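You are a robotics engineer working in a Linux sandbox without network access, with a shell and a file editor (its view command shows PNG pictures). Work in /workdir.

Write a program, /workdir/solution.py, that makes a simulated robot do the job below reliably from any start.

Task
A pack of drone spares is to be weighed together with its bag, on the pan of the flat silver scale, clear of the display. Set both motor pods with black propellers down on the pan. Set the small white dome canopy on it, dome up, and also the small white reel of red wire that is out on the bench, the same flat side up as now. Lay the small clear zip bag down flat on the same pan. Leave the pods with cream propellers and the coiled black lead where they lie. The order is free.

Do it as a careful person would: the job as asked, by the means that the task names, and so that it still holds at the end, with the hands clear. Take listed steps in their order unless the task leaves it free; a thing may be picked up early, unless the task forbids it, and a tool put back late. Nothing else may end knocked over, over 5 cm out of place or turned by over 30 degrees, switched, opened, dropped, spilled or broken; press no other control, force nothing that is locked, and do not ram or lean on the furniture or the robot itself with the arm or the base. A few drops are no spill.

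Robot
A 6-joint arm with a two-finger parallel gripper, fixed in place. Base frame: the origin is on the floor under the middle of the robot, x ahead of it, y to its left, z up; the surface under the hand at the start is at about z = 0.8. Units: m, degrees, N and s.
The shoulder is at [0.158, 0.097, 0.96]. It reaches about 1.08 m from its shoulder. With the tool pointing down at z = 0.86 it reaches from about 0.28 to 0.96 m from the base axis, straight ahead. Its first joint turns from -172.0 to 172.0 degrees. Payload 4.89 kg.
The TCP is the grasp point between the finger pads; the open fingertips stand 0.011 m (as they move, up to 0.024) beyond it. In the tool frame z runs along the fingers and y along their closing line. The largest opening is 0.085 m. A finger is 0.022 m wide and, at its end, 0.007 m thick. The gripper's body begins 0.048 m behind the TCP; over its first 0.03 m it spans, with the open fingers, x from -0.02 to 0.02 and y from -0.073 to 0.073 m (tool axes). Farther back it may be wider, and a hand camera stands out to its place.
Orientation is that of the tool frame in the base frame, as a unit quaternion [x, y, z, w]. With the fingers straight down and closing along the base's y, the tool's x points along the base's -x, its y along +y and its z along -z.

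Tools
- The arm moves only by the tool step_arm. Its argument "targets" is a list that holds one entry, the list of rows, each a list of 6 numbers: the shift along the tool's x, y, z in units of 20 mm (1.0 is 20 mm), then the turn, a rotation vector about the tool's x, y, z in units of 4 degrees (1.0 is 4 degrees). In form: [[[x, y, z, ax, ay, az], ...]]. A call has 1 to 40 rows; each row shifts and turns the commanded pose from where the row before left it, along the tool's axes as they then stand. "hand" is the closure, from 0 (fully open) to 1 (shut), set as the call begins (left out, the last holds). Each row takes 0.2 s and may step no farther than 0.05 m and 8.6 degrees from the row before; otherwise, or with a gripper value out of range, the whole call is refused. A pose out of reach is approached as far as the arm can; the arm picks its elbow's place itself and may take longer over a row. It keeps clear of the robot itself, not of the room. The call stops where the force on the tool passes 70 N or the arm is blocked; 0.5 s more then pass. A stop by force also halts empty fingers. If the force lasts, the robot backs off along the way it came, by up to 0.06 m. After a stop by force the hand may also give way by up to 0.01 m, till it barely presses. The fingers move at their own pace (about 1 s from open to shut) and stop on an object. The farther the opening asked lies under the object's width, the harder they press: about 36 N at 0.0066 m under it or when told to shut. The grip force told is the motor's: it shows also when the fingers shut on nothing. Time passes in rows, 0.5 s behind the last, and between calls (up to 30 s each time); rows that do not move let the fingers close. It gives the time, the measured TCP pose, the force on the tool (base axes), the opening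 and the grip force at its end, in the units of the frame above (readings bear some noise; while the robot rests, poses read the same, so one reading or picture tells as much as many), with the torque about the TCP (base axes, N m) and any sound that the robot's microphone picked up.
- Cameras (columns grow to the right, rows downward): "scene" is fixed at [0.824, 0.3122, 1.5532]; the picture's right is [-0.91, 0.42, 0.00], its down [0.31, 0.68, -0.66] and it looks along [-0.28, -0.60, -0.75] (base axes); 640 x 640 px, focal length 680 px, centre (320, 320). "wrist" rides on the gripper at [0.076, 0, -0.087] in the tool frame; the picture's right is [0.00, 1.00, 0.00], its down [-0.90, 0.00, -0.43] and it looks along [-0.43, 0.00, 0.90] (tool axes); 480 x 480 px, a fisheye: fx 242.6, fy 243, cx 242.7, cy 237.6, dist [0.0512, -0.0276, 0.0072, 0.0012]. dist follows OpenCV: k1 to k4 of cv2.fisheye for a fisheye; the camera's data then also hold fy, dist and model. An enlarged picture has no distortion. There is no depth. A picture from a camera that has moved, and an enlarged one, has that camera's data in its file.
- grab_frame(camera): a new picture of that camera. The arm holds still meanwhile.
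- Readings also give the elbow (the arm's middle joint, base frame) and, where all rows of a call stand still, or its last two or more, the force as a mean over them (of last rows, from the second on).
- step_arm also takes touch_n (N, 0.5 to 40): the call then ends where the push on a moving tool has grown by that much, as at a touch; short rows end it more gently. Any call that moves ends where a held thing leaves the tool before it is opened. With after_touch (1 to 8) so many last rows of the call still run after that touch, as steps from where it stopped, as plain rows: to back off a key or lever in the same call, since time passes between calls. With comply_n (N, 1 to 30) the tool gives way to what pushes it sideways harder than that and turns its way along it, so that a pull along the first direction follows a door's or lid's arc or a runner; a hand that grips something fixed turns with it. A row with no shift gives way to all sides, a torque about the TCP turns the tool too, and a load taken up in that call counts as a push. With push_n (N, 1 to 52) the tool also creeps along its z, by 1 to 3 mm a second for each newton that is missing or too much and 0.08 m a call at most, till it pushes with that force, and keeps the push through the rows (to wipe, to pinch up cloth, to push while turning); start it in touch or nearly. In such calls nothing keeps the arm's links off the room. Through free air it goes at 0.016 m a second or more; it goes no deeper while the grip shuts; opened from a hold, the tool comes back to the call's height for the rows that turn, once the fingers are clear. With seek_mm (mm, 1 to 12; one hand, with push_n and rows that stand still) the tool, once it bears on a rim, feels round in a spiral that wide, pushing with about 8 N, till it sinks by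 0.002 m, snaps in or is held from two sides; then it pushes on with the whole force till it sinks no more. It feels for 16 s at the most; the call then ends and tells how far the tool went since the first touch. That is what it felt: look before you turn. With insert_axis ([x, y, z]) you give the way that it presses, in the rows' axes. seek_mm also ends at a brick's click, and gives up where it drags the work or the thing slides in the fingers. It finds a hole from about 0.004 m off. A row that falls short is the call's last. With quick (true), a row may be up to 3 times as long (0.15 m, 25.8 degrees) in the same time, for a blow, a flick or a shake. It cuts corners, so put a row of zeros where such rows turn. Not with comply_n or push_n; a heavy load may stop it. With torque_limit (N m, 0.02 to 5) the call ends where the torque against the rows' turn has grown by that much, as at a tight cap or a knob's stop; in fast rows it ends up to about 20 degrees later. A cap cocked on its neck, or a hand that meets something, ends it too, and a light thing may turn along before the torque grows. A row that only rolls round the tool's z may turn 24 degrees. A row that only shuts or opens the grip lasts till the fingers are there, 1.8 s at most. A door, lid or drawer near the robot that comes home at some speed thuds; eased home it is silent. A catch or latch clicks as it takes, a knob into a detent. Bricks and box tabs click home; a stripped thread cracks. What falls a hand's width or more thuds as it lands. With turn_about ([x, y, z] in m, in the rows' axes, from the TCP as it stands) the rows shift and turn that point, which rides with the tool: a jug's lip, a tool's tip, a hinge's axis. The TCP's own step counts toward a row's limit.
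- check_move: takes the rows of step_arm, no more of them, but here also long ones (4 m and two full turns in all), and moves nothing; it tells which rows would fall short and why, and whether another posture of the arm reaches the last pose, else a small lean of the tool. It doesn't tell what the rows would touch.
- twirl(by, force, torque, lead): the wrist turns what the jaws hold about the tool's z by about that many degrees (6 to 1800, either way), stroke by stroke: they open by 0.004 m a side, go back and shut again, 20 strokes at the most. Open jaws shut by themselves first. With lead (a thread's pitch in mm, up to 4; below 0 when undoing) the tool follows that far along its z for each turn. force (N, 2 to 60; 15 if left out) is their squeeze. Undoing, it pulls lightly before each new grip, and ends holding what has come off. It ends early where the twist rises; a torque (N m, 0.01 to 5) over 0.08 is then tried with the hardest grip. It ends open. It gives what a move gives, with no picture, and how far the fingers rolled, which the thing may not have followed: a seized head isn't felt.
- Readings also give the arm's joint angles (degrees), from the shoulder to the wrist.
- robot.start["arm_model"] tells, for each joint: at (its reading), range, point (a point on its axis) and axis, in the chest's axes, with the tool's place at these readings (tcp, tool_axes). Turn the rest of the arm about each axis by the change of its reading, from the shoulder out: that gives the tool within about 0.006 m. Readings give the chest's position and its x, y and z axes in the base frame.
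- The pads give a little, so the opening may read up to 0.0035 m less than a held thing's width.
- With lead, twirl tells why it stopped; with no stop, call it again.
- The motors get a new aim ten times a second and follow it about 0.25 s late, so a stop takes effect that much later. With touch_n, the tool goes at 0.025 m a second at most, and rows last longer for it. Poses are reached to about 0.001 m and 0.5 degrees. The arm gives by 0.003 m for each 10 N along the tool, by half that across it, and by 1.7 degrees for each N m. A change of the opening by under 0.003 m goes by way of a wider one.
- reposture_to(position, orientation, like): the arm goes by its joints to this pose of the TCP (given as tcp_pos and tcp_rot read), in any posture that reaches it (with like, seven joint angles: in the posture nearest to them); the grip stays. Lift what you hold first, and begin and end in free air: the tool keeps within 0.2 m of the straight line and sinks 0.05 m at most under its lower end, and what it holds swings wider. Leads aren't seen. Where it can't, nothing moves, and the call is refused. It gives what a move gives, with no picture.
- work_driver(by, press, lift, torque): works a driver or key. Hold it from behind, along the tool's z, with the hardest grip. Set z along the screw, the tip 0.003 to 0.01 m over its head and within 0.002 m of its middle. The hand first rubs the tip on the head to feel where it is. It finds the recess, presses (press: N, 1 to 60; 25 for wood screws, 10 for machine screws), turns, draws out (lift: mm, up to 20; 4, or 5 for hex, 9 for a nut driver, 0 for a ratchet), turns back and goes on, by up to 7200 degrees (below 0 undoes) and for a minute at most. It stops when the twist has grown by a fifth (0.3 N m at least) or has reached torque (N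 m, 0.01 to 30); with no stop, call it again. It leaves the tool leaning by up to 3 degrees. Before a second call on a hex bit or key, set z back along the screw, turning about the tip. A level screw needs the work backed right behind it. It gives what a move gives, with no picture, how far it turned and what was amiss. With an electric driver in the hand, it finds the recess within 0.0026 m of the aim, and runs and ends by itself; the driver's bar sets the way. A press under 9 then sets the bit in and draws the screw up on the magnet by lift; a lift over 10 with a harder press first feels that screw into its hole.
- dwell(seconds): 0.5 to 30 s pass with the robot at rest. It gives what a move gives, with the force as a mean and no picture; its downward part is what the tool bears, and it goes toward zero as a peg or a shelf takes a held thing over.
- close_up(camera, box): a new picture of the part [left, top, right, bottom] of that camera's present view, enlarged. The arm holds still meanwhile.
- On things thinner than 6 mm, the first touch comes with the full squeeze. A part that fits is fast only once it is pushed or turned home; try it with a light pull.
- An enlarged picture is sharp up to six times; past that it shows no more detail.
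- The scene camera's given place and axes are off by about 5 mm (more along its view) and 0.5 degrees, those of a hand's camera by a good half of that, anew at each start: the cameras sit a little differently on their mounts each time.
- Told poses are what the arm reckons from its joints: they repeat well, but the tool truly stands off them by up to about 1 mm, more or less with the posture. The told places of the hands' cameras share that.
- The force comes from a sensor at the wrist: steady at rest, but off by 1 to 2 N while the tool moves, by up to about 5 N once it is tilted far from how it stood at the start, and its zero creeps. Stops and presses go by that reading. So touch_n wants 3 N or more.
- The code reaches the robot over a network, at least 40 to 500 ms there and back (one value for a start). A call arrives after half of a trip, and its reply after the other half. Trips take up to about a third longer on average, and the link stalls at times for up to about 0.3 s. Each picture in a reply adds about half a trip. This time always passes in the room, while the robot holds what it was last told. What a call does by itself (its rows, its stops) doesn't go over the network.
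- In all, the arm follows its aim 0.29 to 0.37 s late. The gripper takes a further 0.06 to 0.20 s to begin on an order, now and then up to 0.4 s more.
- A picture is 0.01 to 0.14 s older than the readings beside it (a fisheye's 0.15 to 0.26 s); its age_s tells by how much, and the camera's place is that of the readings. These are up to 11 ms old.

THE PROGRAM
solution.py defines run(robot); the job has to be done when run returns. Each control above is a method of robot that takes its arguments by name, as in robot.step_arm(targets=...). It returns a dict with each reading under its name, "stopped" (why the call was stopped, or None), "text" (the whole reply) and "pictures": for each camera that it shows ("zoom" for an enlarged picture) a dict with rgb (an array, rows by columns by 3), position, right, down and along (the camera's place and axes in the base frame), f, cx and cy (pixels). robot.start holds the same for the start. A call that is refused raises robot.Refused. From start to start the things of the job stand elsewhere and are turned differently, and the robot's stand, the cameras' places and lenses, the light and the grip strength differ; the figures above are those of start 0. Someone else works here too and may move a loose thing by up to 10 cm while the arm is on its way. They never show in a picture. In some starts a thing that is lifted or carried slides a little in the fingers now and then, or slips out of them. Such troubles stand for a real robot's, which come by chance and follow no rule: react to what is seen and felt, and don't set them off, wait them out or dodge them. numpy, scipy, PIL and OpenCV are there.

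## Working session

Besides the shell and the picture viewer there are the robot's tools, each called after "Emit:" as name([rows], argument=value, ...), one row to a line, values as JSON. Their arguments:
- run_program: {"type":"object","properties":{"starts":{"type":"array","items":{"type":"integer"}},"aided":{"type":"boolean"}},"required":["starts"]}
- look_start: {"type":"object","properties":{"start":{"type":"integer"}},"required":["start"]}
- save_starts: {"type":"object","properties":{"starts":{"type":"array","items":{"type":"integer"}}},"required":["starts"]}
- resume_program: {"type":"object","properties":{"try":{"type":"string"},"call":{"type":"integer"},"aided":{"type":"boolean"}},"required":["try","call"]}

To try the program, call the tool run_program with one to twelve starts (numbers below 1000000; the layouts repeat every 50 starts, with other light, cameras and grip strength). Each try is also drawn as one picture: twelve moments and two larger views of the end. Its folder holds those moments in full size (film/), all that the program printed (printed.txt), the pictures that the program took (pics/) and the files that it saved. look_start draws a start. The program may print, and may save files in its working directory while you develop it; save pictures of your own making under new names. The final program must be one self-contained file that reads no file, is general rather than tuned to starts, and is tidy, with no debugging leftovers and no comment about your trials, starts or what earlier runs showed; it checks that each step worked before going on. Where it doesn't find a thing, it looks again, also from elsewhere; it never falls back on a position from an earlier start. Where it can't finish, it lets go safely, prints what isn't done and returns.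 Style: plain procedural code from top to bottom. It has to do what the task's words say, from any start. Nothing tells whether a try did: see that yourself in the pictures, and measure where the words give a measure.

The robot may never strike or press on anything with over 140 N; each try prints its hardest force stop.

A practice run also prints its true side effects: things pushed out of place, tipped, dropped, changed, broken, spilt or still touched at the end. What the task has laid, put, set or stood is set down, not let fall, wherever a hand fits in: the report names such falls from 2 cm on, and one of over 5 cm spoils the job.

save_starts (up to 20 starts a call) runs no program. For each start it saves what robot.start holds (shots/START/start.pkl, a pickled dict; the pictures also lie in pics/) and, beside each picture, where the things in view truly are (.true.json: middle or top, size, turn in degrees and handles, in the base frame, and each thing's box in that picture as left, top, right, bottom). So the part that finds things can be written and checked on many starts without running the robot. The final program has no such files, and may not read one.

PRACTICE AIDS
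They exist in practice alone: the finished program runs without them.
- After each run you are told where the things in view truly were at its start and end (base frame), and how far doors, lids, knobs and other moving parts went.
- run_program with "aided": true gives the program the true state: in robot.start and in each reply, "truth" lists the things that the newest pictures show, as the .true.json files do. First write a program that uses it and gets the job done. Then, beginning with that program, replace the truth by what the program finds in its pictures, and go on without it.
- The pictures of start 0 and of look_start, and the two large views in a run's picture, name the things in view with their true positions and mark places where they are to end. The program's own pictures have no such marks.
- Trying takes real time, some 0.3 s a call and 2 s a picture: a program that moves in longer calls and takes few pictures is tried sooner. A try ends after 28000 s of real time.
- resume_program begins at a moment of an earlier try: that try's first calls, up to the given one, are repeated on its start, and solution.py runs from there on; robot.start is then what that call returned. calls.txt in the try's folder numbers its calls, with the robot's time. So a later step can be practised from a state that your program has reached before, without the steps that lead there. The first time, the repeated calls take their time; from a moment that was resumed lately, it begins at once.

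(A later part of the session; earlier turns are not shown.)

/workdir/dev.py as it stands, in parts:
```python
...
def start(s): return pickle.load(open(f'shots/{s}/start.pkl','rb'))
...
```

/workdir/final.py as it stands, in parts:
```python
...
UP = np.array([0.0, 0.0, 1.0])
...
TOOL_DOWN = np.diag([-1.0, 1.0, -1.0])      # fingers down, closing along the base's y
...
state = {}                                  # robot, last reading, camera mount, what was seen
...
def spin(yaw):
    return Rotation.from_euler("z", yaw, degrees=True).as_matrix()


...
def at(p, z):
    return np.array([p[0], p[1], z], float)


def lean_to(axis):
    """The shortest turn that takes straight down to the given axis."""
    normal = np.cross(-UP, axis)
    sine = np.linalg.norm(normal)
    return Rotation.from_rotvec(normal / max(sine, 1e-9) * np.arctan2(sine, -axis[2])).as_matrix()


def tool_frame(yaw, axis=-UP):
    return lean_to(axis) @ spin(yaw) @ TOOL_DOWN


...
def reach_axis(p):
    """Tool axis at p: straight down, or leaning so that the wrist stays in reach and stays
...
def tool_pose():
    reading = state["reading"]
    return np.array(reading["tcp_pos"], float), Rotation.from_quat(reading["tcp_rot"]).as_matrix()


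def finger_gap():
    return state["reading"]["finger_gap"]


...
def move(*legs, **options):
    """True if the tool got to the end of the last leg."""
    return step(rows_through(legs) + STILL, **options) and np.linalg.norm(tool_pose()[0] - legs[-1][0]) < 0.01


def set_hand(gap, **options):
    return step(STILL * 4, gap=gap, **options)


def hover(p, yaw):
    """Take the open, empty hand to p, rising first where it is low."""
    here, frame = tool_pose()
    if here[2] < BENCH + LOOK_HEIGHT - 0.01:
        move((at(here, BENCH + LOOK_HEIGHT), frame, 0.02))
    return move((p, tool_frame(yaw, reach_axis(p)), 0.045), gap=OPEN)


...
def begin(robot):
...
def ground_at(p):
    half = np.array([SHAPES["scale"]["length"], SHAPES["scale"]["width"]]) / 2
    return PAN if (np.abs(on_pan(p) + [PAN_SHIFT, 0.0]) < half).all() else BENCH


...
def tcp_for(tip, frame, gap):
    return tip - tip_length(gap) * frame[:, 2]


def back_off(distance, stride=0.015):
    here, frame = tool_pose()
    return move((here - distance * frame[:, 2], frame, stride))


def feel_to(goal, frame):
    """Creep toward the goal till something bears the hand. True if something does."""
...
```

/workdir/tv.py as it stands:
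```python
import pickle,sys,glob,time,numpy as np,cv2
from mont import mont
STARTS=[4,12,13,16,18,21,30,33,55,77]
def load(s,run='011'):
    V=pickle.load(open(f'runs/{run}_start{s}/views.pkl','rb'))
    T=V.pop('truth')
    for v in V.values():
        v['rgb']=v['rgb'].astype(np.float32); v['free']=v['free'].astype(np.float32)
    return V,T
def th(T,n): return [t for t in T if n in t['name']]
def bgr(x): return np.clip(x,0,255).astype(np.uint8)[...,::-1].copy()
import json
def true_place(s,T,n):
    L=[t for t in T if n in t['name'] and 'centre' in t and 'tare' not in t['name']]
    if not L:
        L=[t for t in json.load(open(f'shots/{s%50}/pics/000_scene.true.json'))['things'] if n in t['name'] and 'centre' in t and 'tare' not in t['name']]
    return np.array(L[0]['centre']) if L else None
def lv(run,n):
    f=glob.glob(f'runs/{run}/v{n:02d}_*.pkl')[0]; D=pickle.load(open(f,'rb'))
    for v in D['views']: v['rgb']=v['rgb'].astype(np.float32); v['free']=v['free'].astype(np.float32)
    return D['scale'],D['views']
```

```bash
cd /workdir && grep -v -e scale_near -e survey runs/013_start4/printed.txt | cut -c1-200 | head -100
```

```text
[ 34.9] mount_error [ 1.5 -1.3 -0.4] [-0.08 -0.08 -0.24] left 0.14 n 1182
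[ 40.6] candidates zip bag [-11, 184] 0.63 | [-263, 226] 0.16 | [-109, 15] 0.14 | [-205, 509] 0.10
[ 59.1] recognise v02 zip bag: [0.6647, -0.0665, 0.804] fit 0.69 like 0.98 pan [-12, 184] yaw -5.2 || next [0.6448, -0.082, 0.804] fit 0.34 like 0.57 pan [-32, 169]
[ 64.8] still_there True yaw -50 lean 0 turn 95
[ 73.7] feel_to True short 8.9 mm gap 0.0104
[ 88.5] feel_to True short 8.6 mm gap 0.0128
[ 92.7] pinch True gap 0.0012 grip 33
[105.5] feel_to True short 5.3 mm gap 0.0012
[105.5] carry True gap 0.0012 grip 33
[110.4] transfer zip bag [0.641, -0.227, 0.824] (0.97, 0.831)
[119.3] recognise v03 zip bag: [0.6408, -0.2282, 0.822] fit 0.56 like 0.88 pan [-36, 22] yaw -88.5 || next [0.6315, -0.2466, 0.822] fit 0.37 like 0.67 pan [-45, 4]
[124.7] candidates wire reel [4, -138] 0.68 | [64, -69] 0.26 | [62, 75] 0.25 | [-3, 75] 0.25
[139.1] recognise v04 wire reel: [0.6805, -0.3881, 0.822] fit 0.98 like 1.00 pan [4, -137] || next [0.7112, -0.3566, 0.822] fit 0.17 like 0.00 pan [35, -106]
[141.6] still_there True yaw -10 lean 0 turn -80
[152.8] feel_to True short 2.9 mm gap 0.0580
[156.5] close_on True gap 0.0432 grip 22
[168.6] feel_to True short 4.9 mm gap 0.0432
[168.6] carry True gap 0.0432 grip 22
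[173.4] transfer wire reel [0.631, -0.303, 0.829] 0
[183.5] recognise v05 wire reel: [0.6303, -0.3025, 0.84] fit 0.96 like 1.00 pan [-46, -52] || next [0.6039, -0.2552, 0.84] fit 0.23 like 1.00 pan [-73, -5]
[186.0] candidates canopy [343, 210] 0.97 | [5, -136] 0.67 | [67, 67] 0.27 | [-44, 67] 0.24
[200.4] recognise v06 canopy: [1.0196, -0.0389, 0.807] fit 0.97 like 1.00 pan [343, 210] || next [0.9827, -0.0701, 0.807] fit 0.40 like 0.70 pan [306, 179]
[202.9] still_there True yaw -0 lean 23 turn 0
[213.8] feel_to True short 6.9 mm gap 0.0580
[218.2] close_on True gap 0.0432 grip 12
[219.7] step STOPPED stopped in row 4: the held thing left the tool; the commanded pose is now the measured one at [1.0093, -0.039, 0.842] gap 0.0388
[219.7] carry False gap 0.0388 grip 0
[219.7] transfer drone can [1.023, -0.039, 0.809] 0
[228.4] recognise v07 canopy: [1.0227, -0.0377, 0.807] fit 0.96 like 1.00 pan [346, 212] || next [0.9835, -0.0696, 0.807] fit 0.36 like 1.00 pan [307, 180]
[231.6] still_there True yaw 0 lean 23 turn 0
[243.2] feel_to True short 7.3 mm gap 0.0580
[246.8] close_on True gap 0.0420 grip 5
[248.2] step STOPPED stopped in row 4: the held thing left the tool; the commanded pose is now the measured one at [1.0115, -0.0373, 0.8395] gap 0.0400
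[248.2] carry False gap 0.0400 grip 0
[248.2] transfer drone can [1.026, -0.038, 0.809] 0
[257.0] recognise v08 canopy: [1.0254, -0.0365, 0.807] fit 0.97 like 1.00 pan [349, 213] || next [0.9842, -0.0681, 0.807] fit 0.38 like 1.00 pan [308, 181]
[259.5] still_there True yaw 10 lean 24 turn -10
[270.0] feel_to True short 9.4 mm gap 0.0584
[273.8] close_on True gap 0.0420 grip 8
[275.2] step STOPPED stopped in row 4: the held thing left the tool; the commanded pose is now the measured one at [1.0125, -0.0369, 0.842] gap 0.0388
[275.2] carry False gap 0.0388 grip 0
[275.2] transfer drone can [1.028, -0.037, 0.809] 0
[284.1] recognise v09 canopy: [1.0278, -0.0361, 0.807] fit 0.97 like 1.00 pan [351, 213] || next [0.9842, -0.069, 0.807] fit 0.37 like 1.00 pan [308, 180]
[286.6] still_there True yaw -10 lean 25 turn 10
[297.1] feel_to True short 9.4 mm gap 0.0584
[300.7] close_on True gap 0.0416 grip 6
[302.1] step STOPPED stopped in row 4: the held thing left the tool; the commanded pose is now the measured one at [1.0153, -0.0358, 0.8412] gap 0.0388
[302.1] carry False gap 0.0388 grip 0
[302.1] transfer drone can [1.031, -0.035, 0.809] 0
[311.9] recognise v10 canopy: [1.0306, -0.0335, 0.807] fit 0.97 like 1.00 pan [354, 216] || next [0.9826, -0.0693, 0.807] fit 0.35 like 1.00 pan [306, 180]
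[315.6] still_there True yaw 20 lean 25 turn -20
[326.2] feel_to True short 11.9 mm gap 0.0584
[326.2] close_on False gap 0.0584 grip 0
[330.2] transfer drone can [1.031, -0.035, 0.809] 0
[339.0] recognise v11 canopy: [1.0306, -0.0335, 0.807] fit 0.96 like 1.00 pan [354, 216] || next [0.9793, -0.069, 0.807] fit 0.35 like 1.00 pan [303, 180]
[341.7] still_there True yaw 20 lean 25 turn -20
[352.1] feel_to True short 11.8 mm gap 0.0584
[352.1] close_on False gap 0.0584 grip 0
[356.1] transfer drone can [1.031, -0.035, 0.809] 0
[365.1] recognise v12 canopy: [1.0305, -0.0335, 0.807] fit 0.97 like 1.00 pan [354, 216] || next [0.9799, -0.0715, 0.807] fit 0.34 like 0.70 pan [303, 178]
[368.0] still_there True yaw -30 lean 25 turn 30
[378.1] feel_to True short 13.7 mm gap 0.0584
[378.1] close_on False gap 0.0584 grip 0
[381.9] transfer drone can [1.031, -0.035, 0.809] 0
[390.9] recognise v13 canopy: [1.0304, -0.0336, 0.807] fit 0.97 like 1.00 pan [354, 216] || next [0.9799, -0.069, 0.807] fit 0.34 like 1.00 pan [304, 180]
[393.9] still_there True yaw -30 lean 25 turn 30
[404.0] feel_to True short 13.6 mm gap 0.0584
[404.0] close_on False gap 0.0584 grip 0
[408.0] transfer drone can [1.031, -0.035, 0.809] 0
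[413.4] candidates black pod [271, 177] 1.31 | [255, 218] 1.06 | [201, 231] 1.03 | [241, 148] 0.99
[428.4] recognise v14 black pod: [0.9492, -0.074, 0.8052] fit 0.79 like 0.96 pan [273, 176] hd -97 up [0.79, -0.61, -0.09] || next [0.9102, -0.0938, 0.809] fit 0.51 like 0.71 pan [234, 156] hd 72 up [
[432.1] still_there True yaw -7 lean 5 turn 97
[442.6] feel_to False short 1.1 mm gap 0.0149
[444.8] close_on True gap 0.0032 grip 28
[457.4] feel_to True short 4.0 mm gap 0.0032
[457.4] carry True gap 0.0032 grip 29
[462.7] transfer black ant [0.72, -0.295, 0.836] 95 ; black ant [0.889, -0.034, 0.821] 91
[472.7] recognise v15 black pod: [0.7164, -0.2871, 0.8245] fit 0.79 like 0.97 pan [40, -37] hd -0 up [0.77, -0.63, -0.09] || next 
[475.1] candidates black pod [271, 177] 1.31 | [255, 217] 1.06 | [201, 231] 1.03 | [240, 148] 0.99
[488.7] recognise v16 black pod: [0.881, -0.0236, 0.8052] fit 0.83 like 0.97 pan [205, 226] hd 20 up [0.76, -0.65, -0.03] || next [0.9429, -0.0343, 0.8061] fit 0.62 like 0.08 pan [266, 215] hd 90 up [
[496.4] recognise v17 black pod: [0.8814, -0.023, 0.806] fit 0.77 like 1.00 pan [205, 227] hd 19 up [0.75, -0.66, -0.04] || next [0.8976, -0.0385, 0.8249] fit 0.50 like 0.50 pan [221, 211] hd 51 up [-
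[501.6] still_there True yaw -71 lean 2 turn -19
[511.4] feel_to False short 0.8 mm gap 0.0149
[513.6] close_on True gap 0.0032 grip 28
[525.8] feel_to True short 4.3 mm gap 0.0032
[525.8] carry True gap 0.0032 grip 28
[530.4] transfer black ant [0.72, -0.295, 0.836] 95 ; black ant [0.723, -0.222, 0.839] 95 ; white clo [0.878, -0.098, 0.816] 64
[540.3] recognise v18 black pod: [0.718, -0.2109, 0.8253] fit 0.77 like 0.96 pan [41, 39] hd 0 up [0.77, -0.63, -0.1] || next 
[554.3] recognise v19 zip bag: [0.6411, -0.2279, 0.822] fit 0.51 like 0.93 pan [-36, 22] yaw -88.7 || next [0.6409, -0.2509, 0.822] fit 0.32 like 0.87 pan [-36, -1]
[563.7] recognise v20 wire reel: [0.6303, -0.3027, 0.84] fit 0.96 like 1.00 pan [-47, -53] || next [0.5713, -0.3026, 0.84] fit 0.37 like 1.00 pan [-106, -52]
[563.7] candidates canopy [344, 210] 0.97 | [5, -136] 0.67 | [67, 67] 0.26 | [66, -64] 0.24
[572.3] recognise v21 canopy:  || next [0.7953, -0.217, 0.807] fit 0.30 like 0.70 pan [119, 32]
[593.0] candidates canopy [355, 214] 0.97 | [-47, -49] 0.58 | [66, -63] 0.32 | [-95, -63] 0.30
[604.5] recognise v23 canopy: [1.0305, -0.0337, 0.807] fit 0.97 like 1.00 pan [354, 215] || next [0.982, -0.0696, 0.807] fit 0.28 like 1.00 pan [306, 179]
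[607.0] still_there True yaw -0 lean 25 turn 0
[617.5] feel_to True short 7.2 mm gap 0.0584
[621.4] close_on True gap 0.0423 grip 8
[622.9] step STOPPED stopped in row 4: the held thing left the tool; the commanded pose is now the measured one at [1.0191, -0.0338, 0.8441] gap 0.0396
[622.9] carry False gap 0.0396 grip 0
[622.9] transfer drone can [1.036, -0.035, 0.809] 0
```

```bash
cd /workdir && grep -v -e scale_near -e survey runs/013_start13/printed.txt | cut -c1-200 | head -100
```

```text
[ 29.2] mount_error [ 0.1 -0.4 -1. ] [-0.11 -0.04  0.  ] left 0.11 n 1769
[ 34.7] candidates zip bag [-14, 184] 0.61 | [229, -171] 0.21 | [-108, 14] 0.12 | [458, 285] 0.11
[ 51.2] recognise v02 zip bag: [0.6156, -0.0672, 0.804] fit 0.66 like 0.97 pan [-13, 184] yaw -5.5 || next [0.5981, -0.0481, 0.804] fit 0.39 like 0.57 pan [-31, 203]
[ 57.2] still_there True yaw -51 lean 0 turn 95
[ 64.9] feel_to True short 8.9 mm gap 0.0104
[ 74.1] feel_to True short 9.0 mm gap 0.0128
[ 83.4] feel_to True short 8.9 mm gap 0.0160
[ 87.4] pinch True gap 0.0015 grip 22
[ 99.5] feel_to True short 5.1 mm gap 0.0012
[ 99.5] carry True gap 0.0012 grip 22
[103.8] transfer zip bag [0.598, -0.224, 0.824] (0.95, 0.832)
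[111.5] recognise v03 zip bag: [0.5998, -0.227, 0.822] fit 0.51 like 0.96 pan [-28, 24] yaw -81.4 || next [0.6191, -0.2427, 0.822] fit 0.34 like 0.71 pan [-8, 9]
[117.5] still_there True yaw 54 lean 0 turn -9
[125.3] feel_to True short 9.0 mm gap 0.0112
[128.9] pinch True gap 0.0015 grip 21
[138.2] feel_to True short 5.2 mm gap 0.0015
[138.2] carry True gap 0.0015 grip 22
[142.3] transfer zip bag [0.593, -0.225, 0.824] (0.93, 0.832)
[150.0] recognise v04 zip bag: [0.5946, -0.2286, 0.822] fit 0.49 like 0.98 pan [-33, 23] yaw -86.4 || next [0.5823, -0.2462, 0.822] fit 0.37 like 0.73 pan [-45, 5]
[154.3] candidates wire reel [-45, -296] 0.96 | [-112, 76] 0.26 | [66, 73] 0.26 | [66, -72] 0.25
[166.6] recognise v05 wire reel: [0.5819, -0.5468, 0.822] fit 0.98 like 1.00 pan [-45, -296] || next [0.6094, -0.5814, 0.822] fit 0.17 like 0.00 pan [-18, -330]
[168.5] still_there True yaw 0 lean 0 turn 90
[178.8] feel_to True short 3.4 mm gap 0.0585
[182.0] close_on False gap 0.0372 grip 0
[186.3] transfer wire reel [0.518, -0.556, 0.811] 0
[193.2] recognise v06 wire reel: [0.5185, -0.5569, 0.822] fit 0.96 like 1.00 pan [-109, -306] || next [0.5687, -0.5545, 0.822] fit 0.16 like 0.00 pan [-58, -303]
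[199.1] recognise v07 wire reel: [0.5185, -0.557, 0.822] fit 0.98 like 1.00 pan [-109, -306] || next [0.4701, -0.5606, 0.822] fit 0.22 like 0.00 pan [-157, -309]
[201.0] still_there True yaw 0 lean 0 turn 90
[211.2] feel_to True short 3.6 mm gap 0.0585
[214.4] close_on True gap 0.0432 grip 13
[225.3] feel_to True short 9.9 mm gap 0.0432
[225.3] carry True gap 0.0432 grip 12
[229.6] transfer wire reel [0.581, -0.302, 0.829] 0
[238.7] recognise v08 wire reel: [0.5814, -0.3028, 0.84] fit 0.98 like 1.00 pan [-46, -52] || next [0.522, -0.3037, 0.84] fit 0.37 like 0.70 pan [-105, -53]
[240.7] candidates canopy [337, 143] 0.98 | [-47, -297] 0.55 | [-107, 46] 0.30 | [70, 66] 0.26
[254.9] recognise v09 canopy: [0.9648, -0.1076, 0.807] fit 0.98 like 1.00 pan [337, 144] || next [0.9351, -0.0716, 0.807] fit 0.32 like 1.00 pan [308, 180]
[256.9] still_there True yaw 0 lean 20 turn -0
[266.8] feel_to True short 6.9 mm gap 0.0585
[270.0] close_on True gap 0.0456 grip 12
[275.8] step STOPPED stopped in row 15: the held thing left the tool; the commanded pose is now the measured one at [0.6735, -0.2365, 0.8947] gap 0.0393
[275.8] carry False gap 0.0393 grip 0
[275.8] transfer drone can [0.696, -0.301, 0.827] 180
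[283.1] recognise v10 canopy:  || next [0.6993, -0.3035, 0.825] fit 0.71 like 0.70 pan [72, -52]
[287.4] candidates canopy [73, -54] 0.61 | [-48, -55] 0.52 | [117, -109] 0.36 | [191, 92] 0.29
[294.5] recognise v11 canopy:  || next [0.6982, -0.3048, 0.825] fit 0.81 like 0.70 pan [71, -54]
[301.8] recognise v12 canopy:  || next [0.5841, -0.3047, 0.825] fit 0.62 like 0.70 pan [-43, -54]
[308.6] recognise v13 canopy:  || next [0.7885, -0.3581, 0.807] fit 0.20 like 0.00 pan [161, -107]
[314.8] recognise v14 canopy:  || next [0.7008, -0.3071, 0.825] fit 0.86 like 0.70 pan [74, -56]
[334.4] candidates canopy [248, -171] 0.82 | [71, -49] 0.61 | [-48, -48] 0.44 | [425, -74] 0.41
[343.4] recognise v16 canopy:  || next [0.8622, -0.4211, 0.807] fit 0.29 like 0.00 pan [235, -170]
[361.6] candidates canopy [-38, -43] 0.56 | [123, 360] 0.54 | [68, -46] 0.50 | [426, -71] 0.40
[369.8] recognise v18 canopy:  || next [0.5834, -0.3037, 0.825] fit 0.66 like 0.70 pan [-44, -53]
[377.1] recognise v19 canopy:  || next [0.7519, 0.1127, 0.807] fit 0.31 like 1.00 pan [124, 364]
[394.7] candidates canopy [71, -47] 0.57 | [123, 361] 0.55 | [-48, -46] 0.45 | [428, -73] 0.39
[403.3] recognise v21 canopy:  || next [0.6987, -0.3, 0.825] fit 0.83 like 0.70 pan [71, -49]
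[412.3] recognise v22 canopy:  || next [0.7514, 0.1129, 0.807] fit 0.31 like 1.00 pan [124, 364]
[420.6] recognise v23 canopy:  || next [0.5836, -0.3013, 0.825] fit 0.58 like 0.70 pan [-44, -50]
[439.0] candidates canopy [71, -50] 0.60 | [-47, -48] 0.45 | [427, -73] 0.41 | [-107, 60] 0.27
[447.9] recognise v25 canopy:  || next [0.6993, -0.3041, 0.825] fit 0.80 like 0.70 pan [72, -53]
[454.1] recognise v26 canopy:  || next [0.5841, -0.305, 0.825] fit 0.60 like 0.70 pan [-43, -54]
[460.0] recognise v27 canopy:  || next [0.5217, -0.19, 0.825] fit 0.41 like 0.70 pan [-106, 61]
[467.8] recognise v28 canopy:  || next [0.6416, -0.1914, 0.825] fit 0.19 like 1.00 pan [14, 60]
[470.3] candidates black pod [269, 178] 1.22 | [219, 222] 1.12 | [436, 483] 1.05 | [418, -141] 0.92
[482.6] recognise v29 black pod: [0.8998, -0.0746, 0.8082] fit 0.71 like 0.87 pan [272, 177] hd -96 up [0.76, -0.64, -0.09] || next [0.8467, -0.0253, 0.8098] fit 0.49 like 0.40 pan [219, 226] hd 12 up
[486.5] still_there True yaw -6 lean 5 turn 96
[495.0] feel_to False short -0.7 mm gap 0.0145
[497.0] close_on True gap 0.0032 grip 18
[509.6] feel_to True short 6.3 mm gap 0.0032
[509.6] carry True gap 0.0032 grip 17
[513.8] transfer black ant [0.676, -0.295, 0.836] 77 ; black ant [0.839, -0.034, 0.821] 91 ; white clo [0.828, -0.098, 0.816] 64
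[522.4] recognise v30 black pod: [0.678, -0.2836, 0.8279] fit 0.70 like 0.87 pan [51, -32] hd -10 up [0.51, -0.82, 0.26] || next [0.6931, -0.272, 0.8261] fit 0.38 like 0.70 pan [66, -21] hd -131 up [0
[524.9] candidates black pod [269, 178] 1.22 | [219, 222] 1.12 | [435, 483] 1.05 | [418, -141] 0.92
[538.8] recognise v31 black pod: [0.8325, -0.0238, 0.8062] fit 0.77 like 0.93 pan [205, 228] hd 18 up [0.75, -0.66, -0.03] || next [0.8513, -0.038, 0.8049] fit 0.49 like 0.67 pan [224, 213] hd 153 up 
[543.7] still_there True yaw -72 lean 2 turn -18
[552.6] feel_to False short -0.7 mm gap 0.0145
[554.6] close_on True gap 0.0027 grip 18
[565.6] feel_to True short 3.8 mm gap 0.0027
[565.6] carry True gap 0.0027 grip 18
[569.8] transfer black ant [0.676, -0.295, 0.836] 77 ; black ant [0.674, -0.222, 0.839] 95 ; white clo [0.828, -0.098, 0.816] 64
[578.6] recognise v32 black pod: [0.67, -0.2113, 0.8253] fit 0.70 like 0.97 pan [43, 40] hd -1 up [0.77, -0.63, -0.1] || next [0.6787, -0.2261, 0.8252] fit 0.42 like 0.58 pan [51, 25] hd 128 up [0.77,
[591.4] recognise v33 zip bag: [0.5944, -0.2283, 0.822] fit 0.43 like 0.98 pan [-33, 23] yaw -86.5 || next [0.5823, -0.2451, 0.822] fit 0.29 like 0.73 pan [-45, 6]
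[601.7] recognise v34 wire reel: [0.5812, -0.3029, 0.84] fit 0.98 like 1.00 pan [-46, -52] || next [0.5214, -0.3038, 0.84] fit 0.37 like 0.70 pan [-106, -53]
[601.7] candidates canopy [71, -50] 0.61 | [-47, -48] 0.45 | [427, -73] 0.41 | [-107, 59] 0.28
[610.2] recognise v35 canopy:  || next [0.7173, -0.3009, 0.825] fit 0.46 like 0.70 pan [90, -50]
[628.5] candidates canopy [123, 360] 0.54 | [425, -71] 0.40 | [-38, -43] 0.38 | [318, -356] 0.35
[640.0] recognise v37 canopy:  || next [0.7517, 0.1129, 0.807] fit 0.31 like 1.00 pan [124, 364]
[647.4] recognise v38 canopy:  || next [0.5838, -0.3037, 0.825] fit 0.63 like 0.70 pan [-44, -53]
[665.1] candidates canopy [123, 360] 0.53 | [429, -74] 0.39 | [38, 75] 0.38 | [-107, 48] 0.36
[676.6] recognise v40 canopy:  || next [0.7515, 0.1128, 0.807] fit 0.32 like 1.00 pan [124, 364]
[683.6] recognise v41 canopy:  || next [0.7411, -0.2235, 0.807] fit 0.23 like 0.70 pan [114, 28]
[690.0] recognise v42 canopy:  || next [0.5398, -0.241, 0.825] fit 0.20 like 1.00 pan [-88, 10]
[707.6] candidates canopy [248, -171] 0.83 | [-48, -48] 0.45 | [-107, 59] 0.28 | [27, -65] 0.22
[717.4] recognise v44 canopy:  || next [0.8656, -0.4304, 0.807] fit 0.31 like 0.00 pan [238, -179]
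[724.4] recognise v45 canopy:  || next [0.584, -0.3057, 0.825] fit 0.59 like 0.70 pan [-43, -55]
[730.6] recognise v46 canopy:  || next [0.5216, -0.19, 0.825] fit 0.41 like 0.70 pan [-106, 61]
[737.4] recognise v47 canopy:  || next [0.7179, -0.3059, 0.825] fit 0.52 like 0.70 pan [91, -55]
[744.1] recognise v48 black pod: [0.6758, -0.2842, 0.8286] fit 0.70 like 0.89 pan [48, -33] hd -7 up [0.52, -0.82, 0.23] || next [0.6792, -0.2321, 0.8271] fit 0.42 like 0.08 pan [52, 19] hd -9 up [0.5
[750.6] recognise v49 black pod: [0.6699, -0.2114, 0.8254] fit 0.70 like 0.97 pan [43, 40] hd 0 up [0.77, -0.64, -0.09] || next [0.6791, -0.2248, 0.8248] fit 0.41 like 0.42 pan [52, 26] hd 129 up [0.7
Not done: canopy
```

```bash
cd /workdir && for s in 0 4 12 13; do ls -l --time-style=full-iso runs/013_start$s | awk '{print $7,$9}' | sort | sed -n '2p;3p;$p' | tr '\n' ' '; echo; ls runs/013_start$s/pics | wc -l; done; nproc; free -g | head -2; head -c 600 runs/013_start0/calls.txt; grep -n "" runs/013_start0/calls.txt | sed -n '40,62p' | cut -c1-170
```

```text
00:00:00.000000000 calls.txt 00:00:00.000000000 film.png 17:08:20.220670289 film 
258
00:00:00.000000000 calls.txt 00:00:00.000000000 film.png 16:58:21.452697179 film 
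308
00:00:00.000000000 calls.txt 00:00:00.000000000 film.png 16:43:58.068735952 film 
158
00:00:00.000000000 calls.txt 00:00:00.000000000 film.png 16:59:04.836695230 film 
494
2
               total        used        free      shared  buff/cache   available
Mem:               3           0           3           0           0           3
1 2.4 s step_arm
2 2.6 s close_up
3 2.9 s close_up
4 5.3 s step_arm
5 5.5 s close_up
6 5.8 s close_up
7 7.8 s step_arm
8 8.0 s close_up
9 8.3 s close_up
10 11.7 s step_arm
11 11.8 s close_up
12 12.2 s close_up
13 14.3 s step_arm
14 14.5 s close_up
15 14.8 s close_up
16 17.2 s step_arm
17 17.4 s close_up
18 17.7 s close_up
19 22.2 s step_arm
20 22.3 s close_up
21 25.3 s step_arm
22 25.5 s close_up
23 27.3 s step_arm
24 27.5 s close_up
25 30.3 s step_arm
26 30.4 s close_up
27 35.4 s step_arm
28 35.6 s close_up
29 48.6 s step_arm
30 48.8 s close_up
31 50.4 s step_arm
32 50.5 s close_up
33 52.7 s 40:40 66.9 s step_arm
41:41 73.5 s step_arm
42:42 74.7 s step_arm
43:43 77.2 s step_arm
44:44 80.8 s step_arm
45:45 83.8 s step_arm
46:46 85.8 s step_arm
47:47 87.0 s step_arm
48:48 89.0 s step_arm
49:49 91.5 s step_arm
50:50 91.7 s grab_frame
51:51 93.2 s step_arm
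52:52 95.5 s step_arm
53:53 95.7 s close_up
54:54 97.2 s step_arm
55:55 97.4 s close_up
56:56 99.4 s step_arm
57:57 99.6 s close_up
58:58 104.9 s step_arm
59:59 105.0 s close_up
60:60 106.8 s step_arm
61:61 107.0 s close_up
62:62 110.5 s step_arm
```

View /workdir/runs/013_start12/film.png

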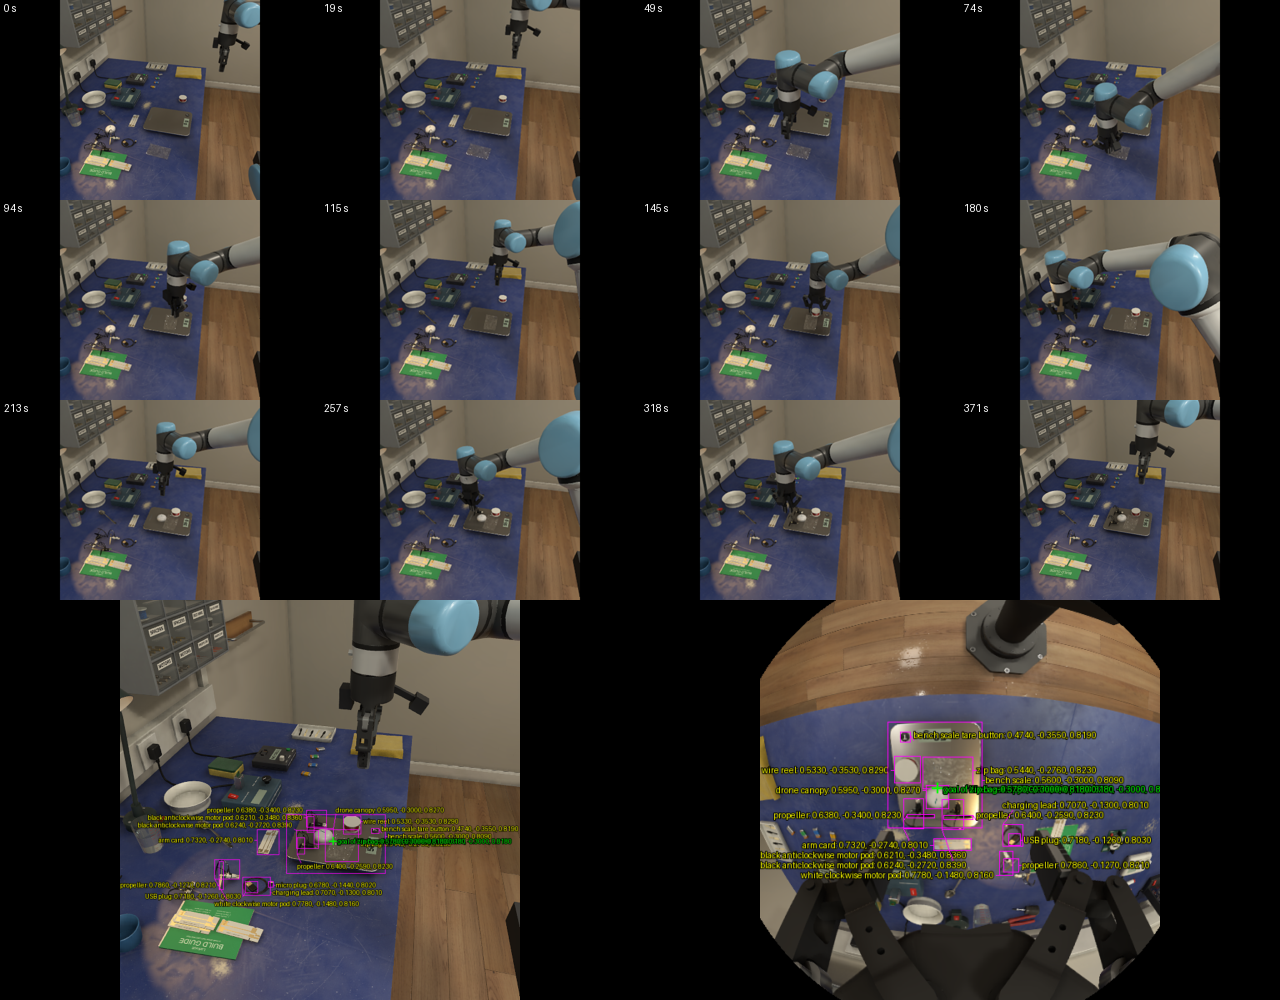

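```bash
cd /workdir && cat mont.py && cat > sv.py <<'E'
import sys
from tv import *
ims=[]
for a in sys.argv[2:]:
    r,n,*k=a.split(':'); sc,V=lv(r,int(n))
    for i in (k[0] if k else '0'): ims.append(cv2.resize(bgr(V[int(i)]['rgb']),(420,420)))
while len(ims)%3: ims.append(ims[0]*0)
cv2.imwrite(sys.argv[1],np.vstack([np.hstack(ims[i:i+3]) for i in range(0,len(ims),3)]))
E
python3 sv.py v/a.png 013_start0:4 013_start0:5 013_start0:14 013_start0:21 013_start13:14 013_start13:49 013_start4:6 013_start4:30 013_start12:12
```

```text
import sys,cv2,numpy as np
def mont(files,out,cols=3,size=None):
    ims=[cv2.imread(f) if isinstance(f,str) else f for f in files]
    if size: ims=[cv2.resize(i,(size,size),interpolation=cv2.INTER_AREA if i.shape[0]>size else cv2.INTER_CUBIC) for i in ims]
    h=max(i.shape[0] for i in ims);w=max(i.shape[1] for i in ims)
    rows=(len(ims)+cols-1)//cols
    M=np.zeros((rows*h,cols*w,3),np.uint8)
    for k,i in enumerate(ims): M[k//cols*h:k//cols*h+i.shape[0],k%cols*w:k%cols*w+i.shape[1]]=i
    cv2.imwrite(out,M)
if __name__=='__main__':
    mont(sys.argv[4:],sys.argv[1],int(sys.argv[2]),int(sys.argv[3]) or None)
```

View /workdir/v/a.png

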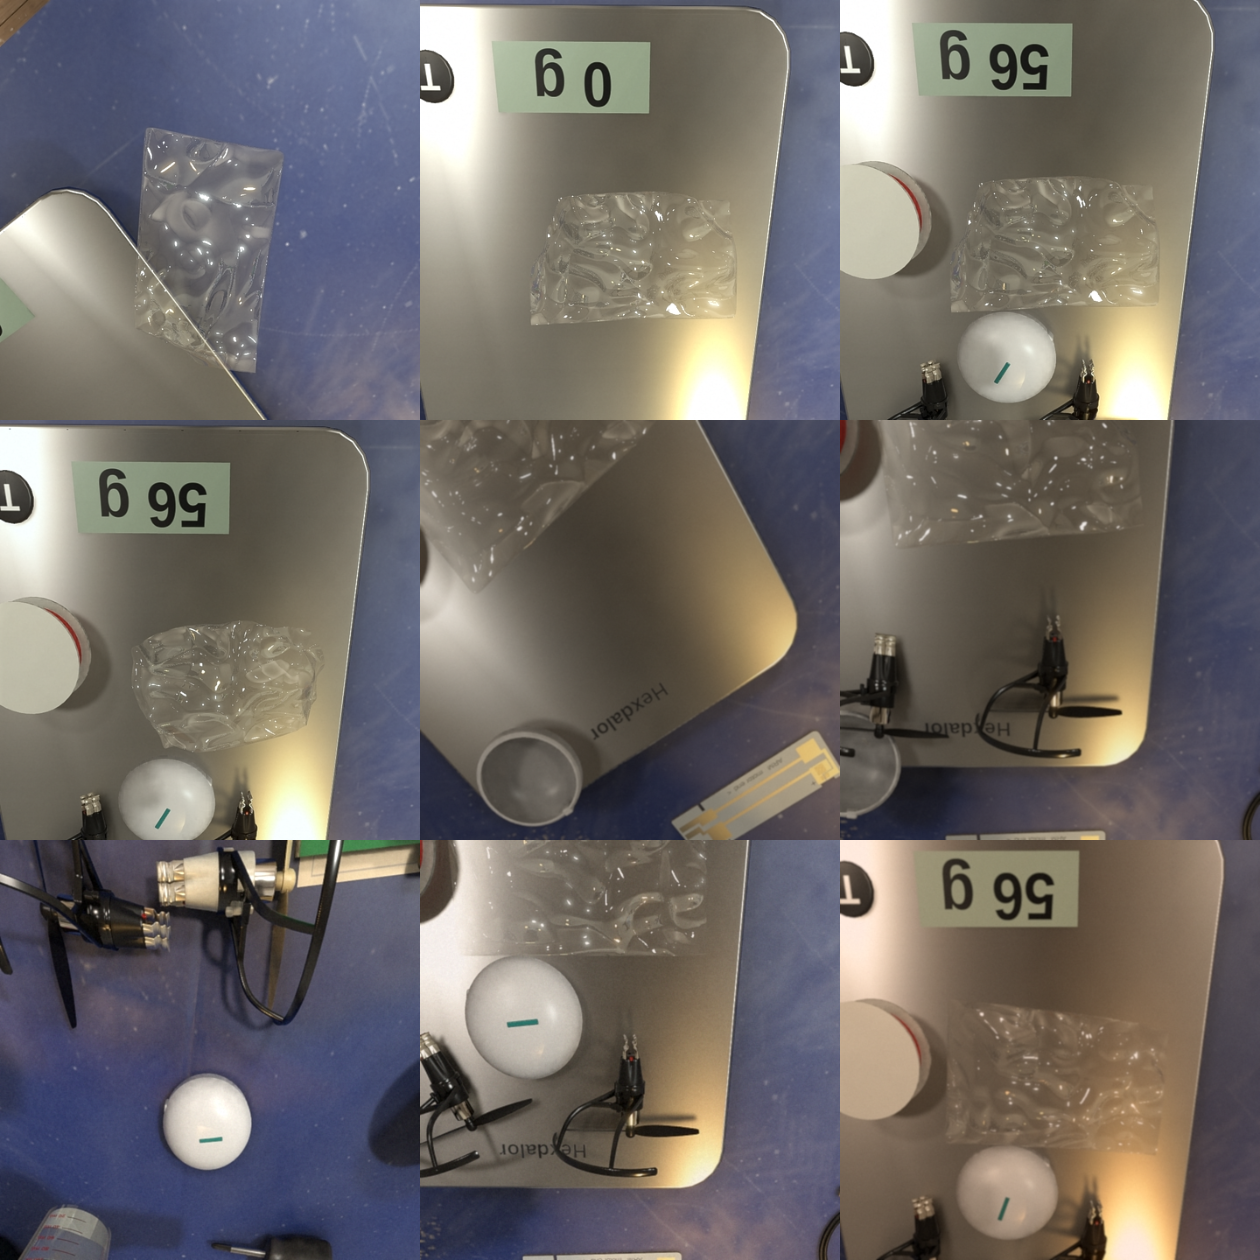

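```bash
cd /workdir && cat > x1.py <<'E'

def T(name):
    for _ in range(3):
        L=[t for t in state['robot'].grab_frame(camera='wrist')['truth'] if name in t['name']]
        if L: return L[0]
        L=[t for t in state['robot'].grab_frame(camera='scene')['truth'] if name in t['name']]
        if L: return L[0]
def level_frame(yaw, p):
    want = reach_axis(p)[:2]; h = spin(yaw)[:2,0]
    out = h * (want @ want) / (h @ want) if want @ want > 1e-6 else want*0
    return tool_frame(yaw, at(out, -np.sqrt(1-out@out))) if False else lean_to(at(out, -np.sqrt(1-out@out))) @ spin(yaw) @ TOOL_DOWN
def run(robot):
    begin(robot)
    pan=np.array([t for t in robot.start['truth'] if 'pan' in t['name']][0]['top'])
    state['scale']={'pan':pan,'middle':pan-[.018,0,0],'yaw':0.0}
    hover(pan+[.2,.1,.28],0)
    for n in range(9):
        t=T('canopy'); p=np.array(t['centre'])
        if t['tilt']>10: print('flipped',t['tilt']); break
        g=ground_at(p); sq=[.0435,.040,0.0][(n+int(pan[0]*100)+int(pan[1]*100))%3]
        frame=level_frame(0.0,at(p,g)); lean=np.degrees(np.arccos(min(1,-frame[2,2])))
        out=at(frame[:,2],0); s=np.linalg.norm(out)
        tip=at(p,g+0.011*s)+(out/s*min(.0085*np.sqrt(1-s*s),s*.1) if s>1e-3 else 0)
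        goal=tcp_for(tip,frame,.056)
        hover(goal-.1*frame[:,2],0); move((goal-.025*frame[:,2],frame,.02),gap=.056); set_hand(.056)
        feel_to(goal+.003*frame[:,2],frame); z0=tool_pose()[0][2]-goal[2]; f0=state['reading']['ft_force'][2]
        back_off(.0015)
        set_hand(sq); g0=finger_gap(); F0=state['reading']['grip_force']; f1=state['reading']['ft_force'][2]
        here=tool_pose()[0]; slot=pan+([.03,-.04,0] if n%2 else [-.03,.04,0])
        dest=slot+here-at(p,g); h=[.05,.012][n//3%2] if n else .045
        msg='n%d sq %.4f lean %.0f z0 %.1f f %.1f %.1f gap %.4f F %.0f h %.3f |'%(n,sq,lean,z0*1000,f0,f1,g0,F0,h); ok=True
        for leg in [(at(here,dest[2]+h),frame,.012),(at(dest,dest[2]+h),frame,.025 if n==0 else .006),(dest+.012*UP,frame,.012)]:
            ok=move(leg); msg+=' %.4f'%finger_gap()
            if not ok or finger_gap()<.035: msg+=' LOST z %.3f '%(tool_pose()[0][2]-here[2])+str(state['reading']['stopped'])[:18]; ok=False; break
        if ok:
            feel_to(dest-.005*UP,frame); msg+=' slid %.1f gap %.4f'%((tool_pose()[0][2]-dest[2])*1000,finger_gap())
        set_hand(.056); back_off(.06); hover(at(tool_pose()[0],.97),0)
        print(msg)
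E
cat final.py x1.py > solution.py; python3 -c "import solution"; python3 -c "
import json;print([t for t in json.load(open('shots/0/pics/000_scene.true.json'))['things'] if 'pan' in t['name'] or 'canopy' in t['name'] or 'reel' in t['name']])"
```

```text
[{'name': 'bench scale pan', 'top': [0.578, -0.2, 0.818], 'size': [0.146, 0.14], 'yaw': -90.0}, {'name': 'drone canopy', 'centre': [0.818, -0.089, 0.809], 'size': [0.047, 0.045, 0.018], 'yaw': -90.0, 'tilt': 0, 'foot_top_z': [0.8, 0.819], 'box': [166, 487, 207, 527]}, {'name': 'wire reel', 'centre': [0.551, -0.471, 0.811], 'size': [0.044, 0.044, 0.022], 'yaw': 58.0, 'tilt': 0, 'foot_top_z': [0.8, 0.822], 'box': [261, 227, 289, 256]}]
```

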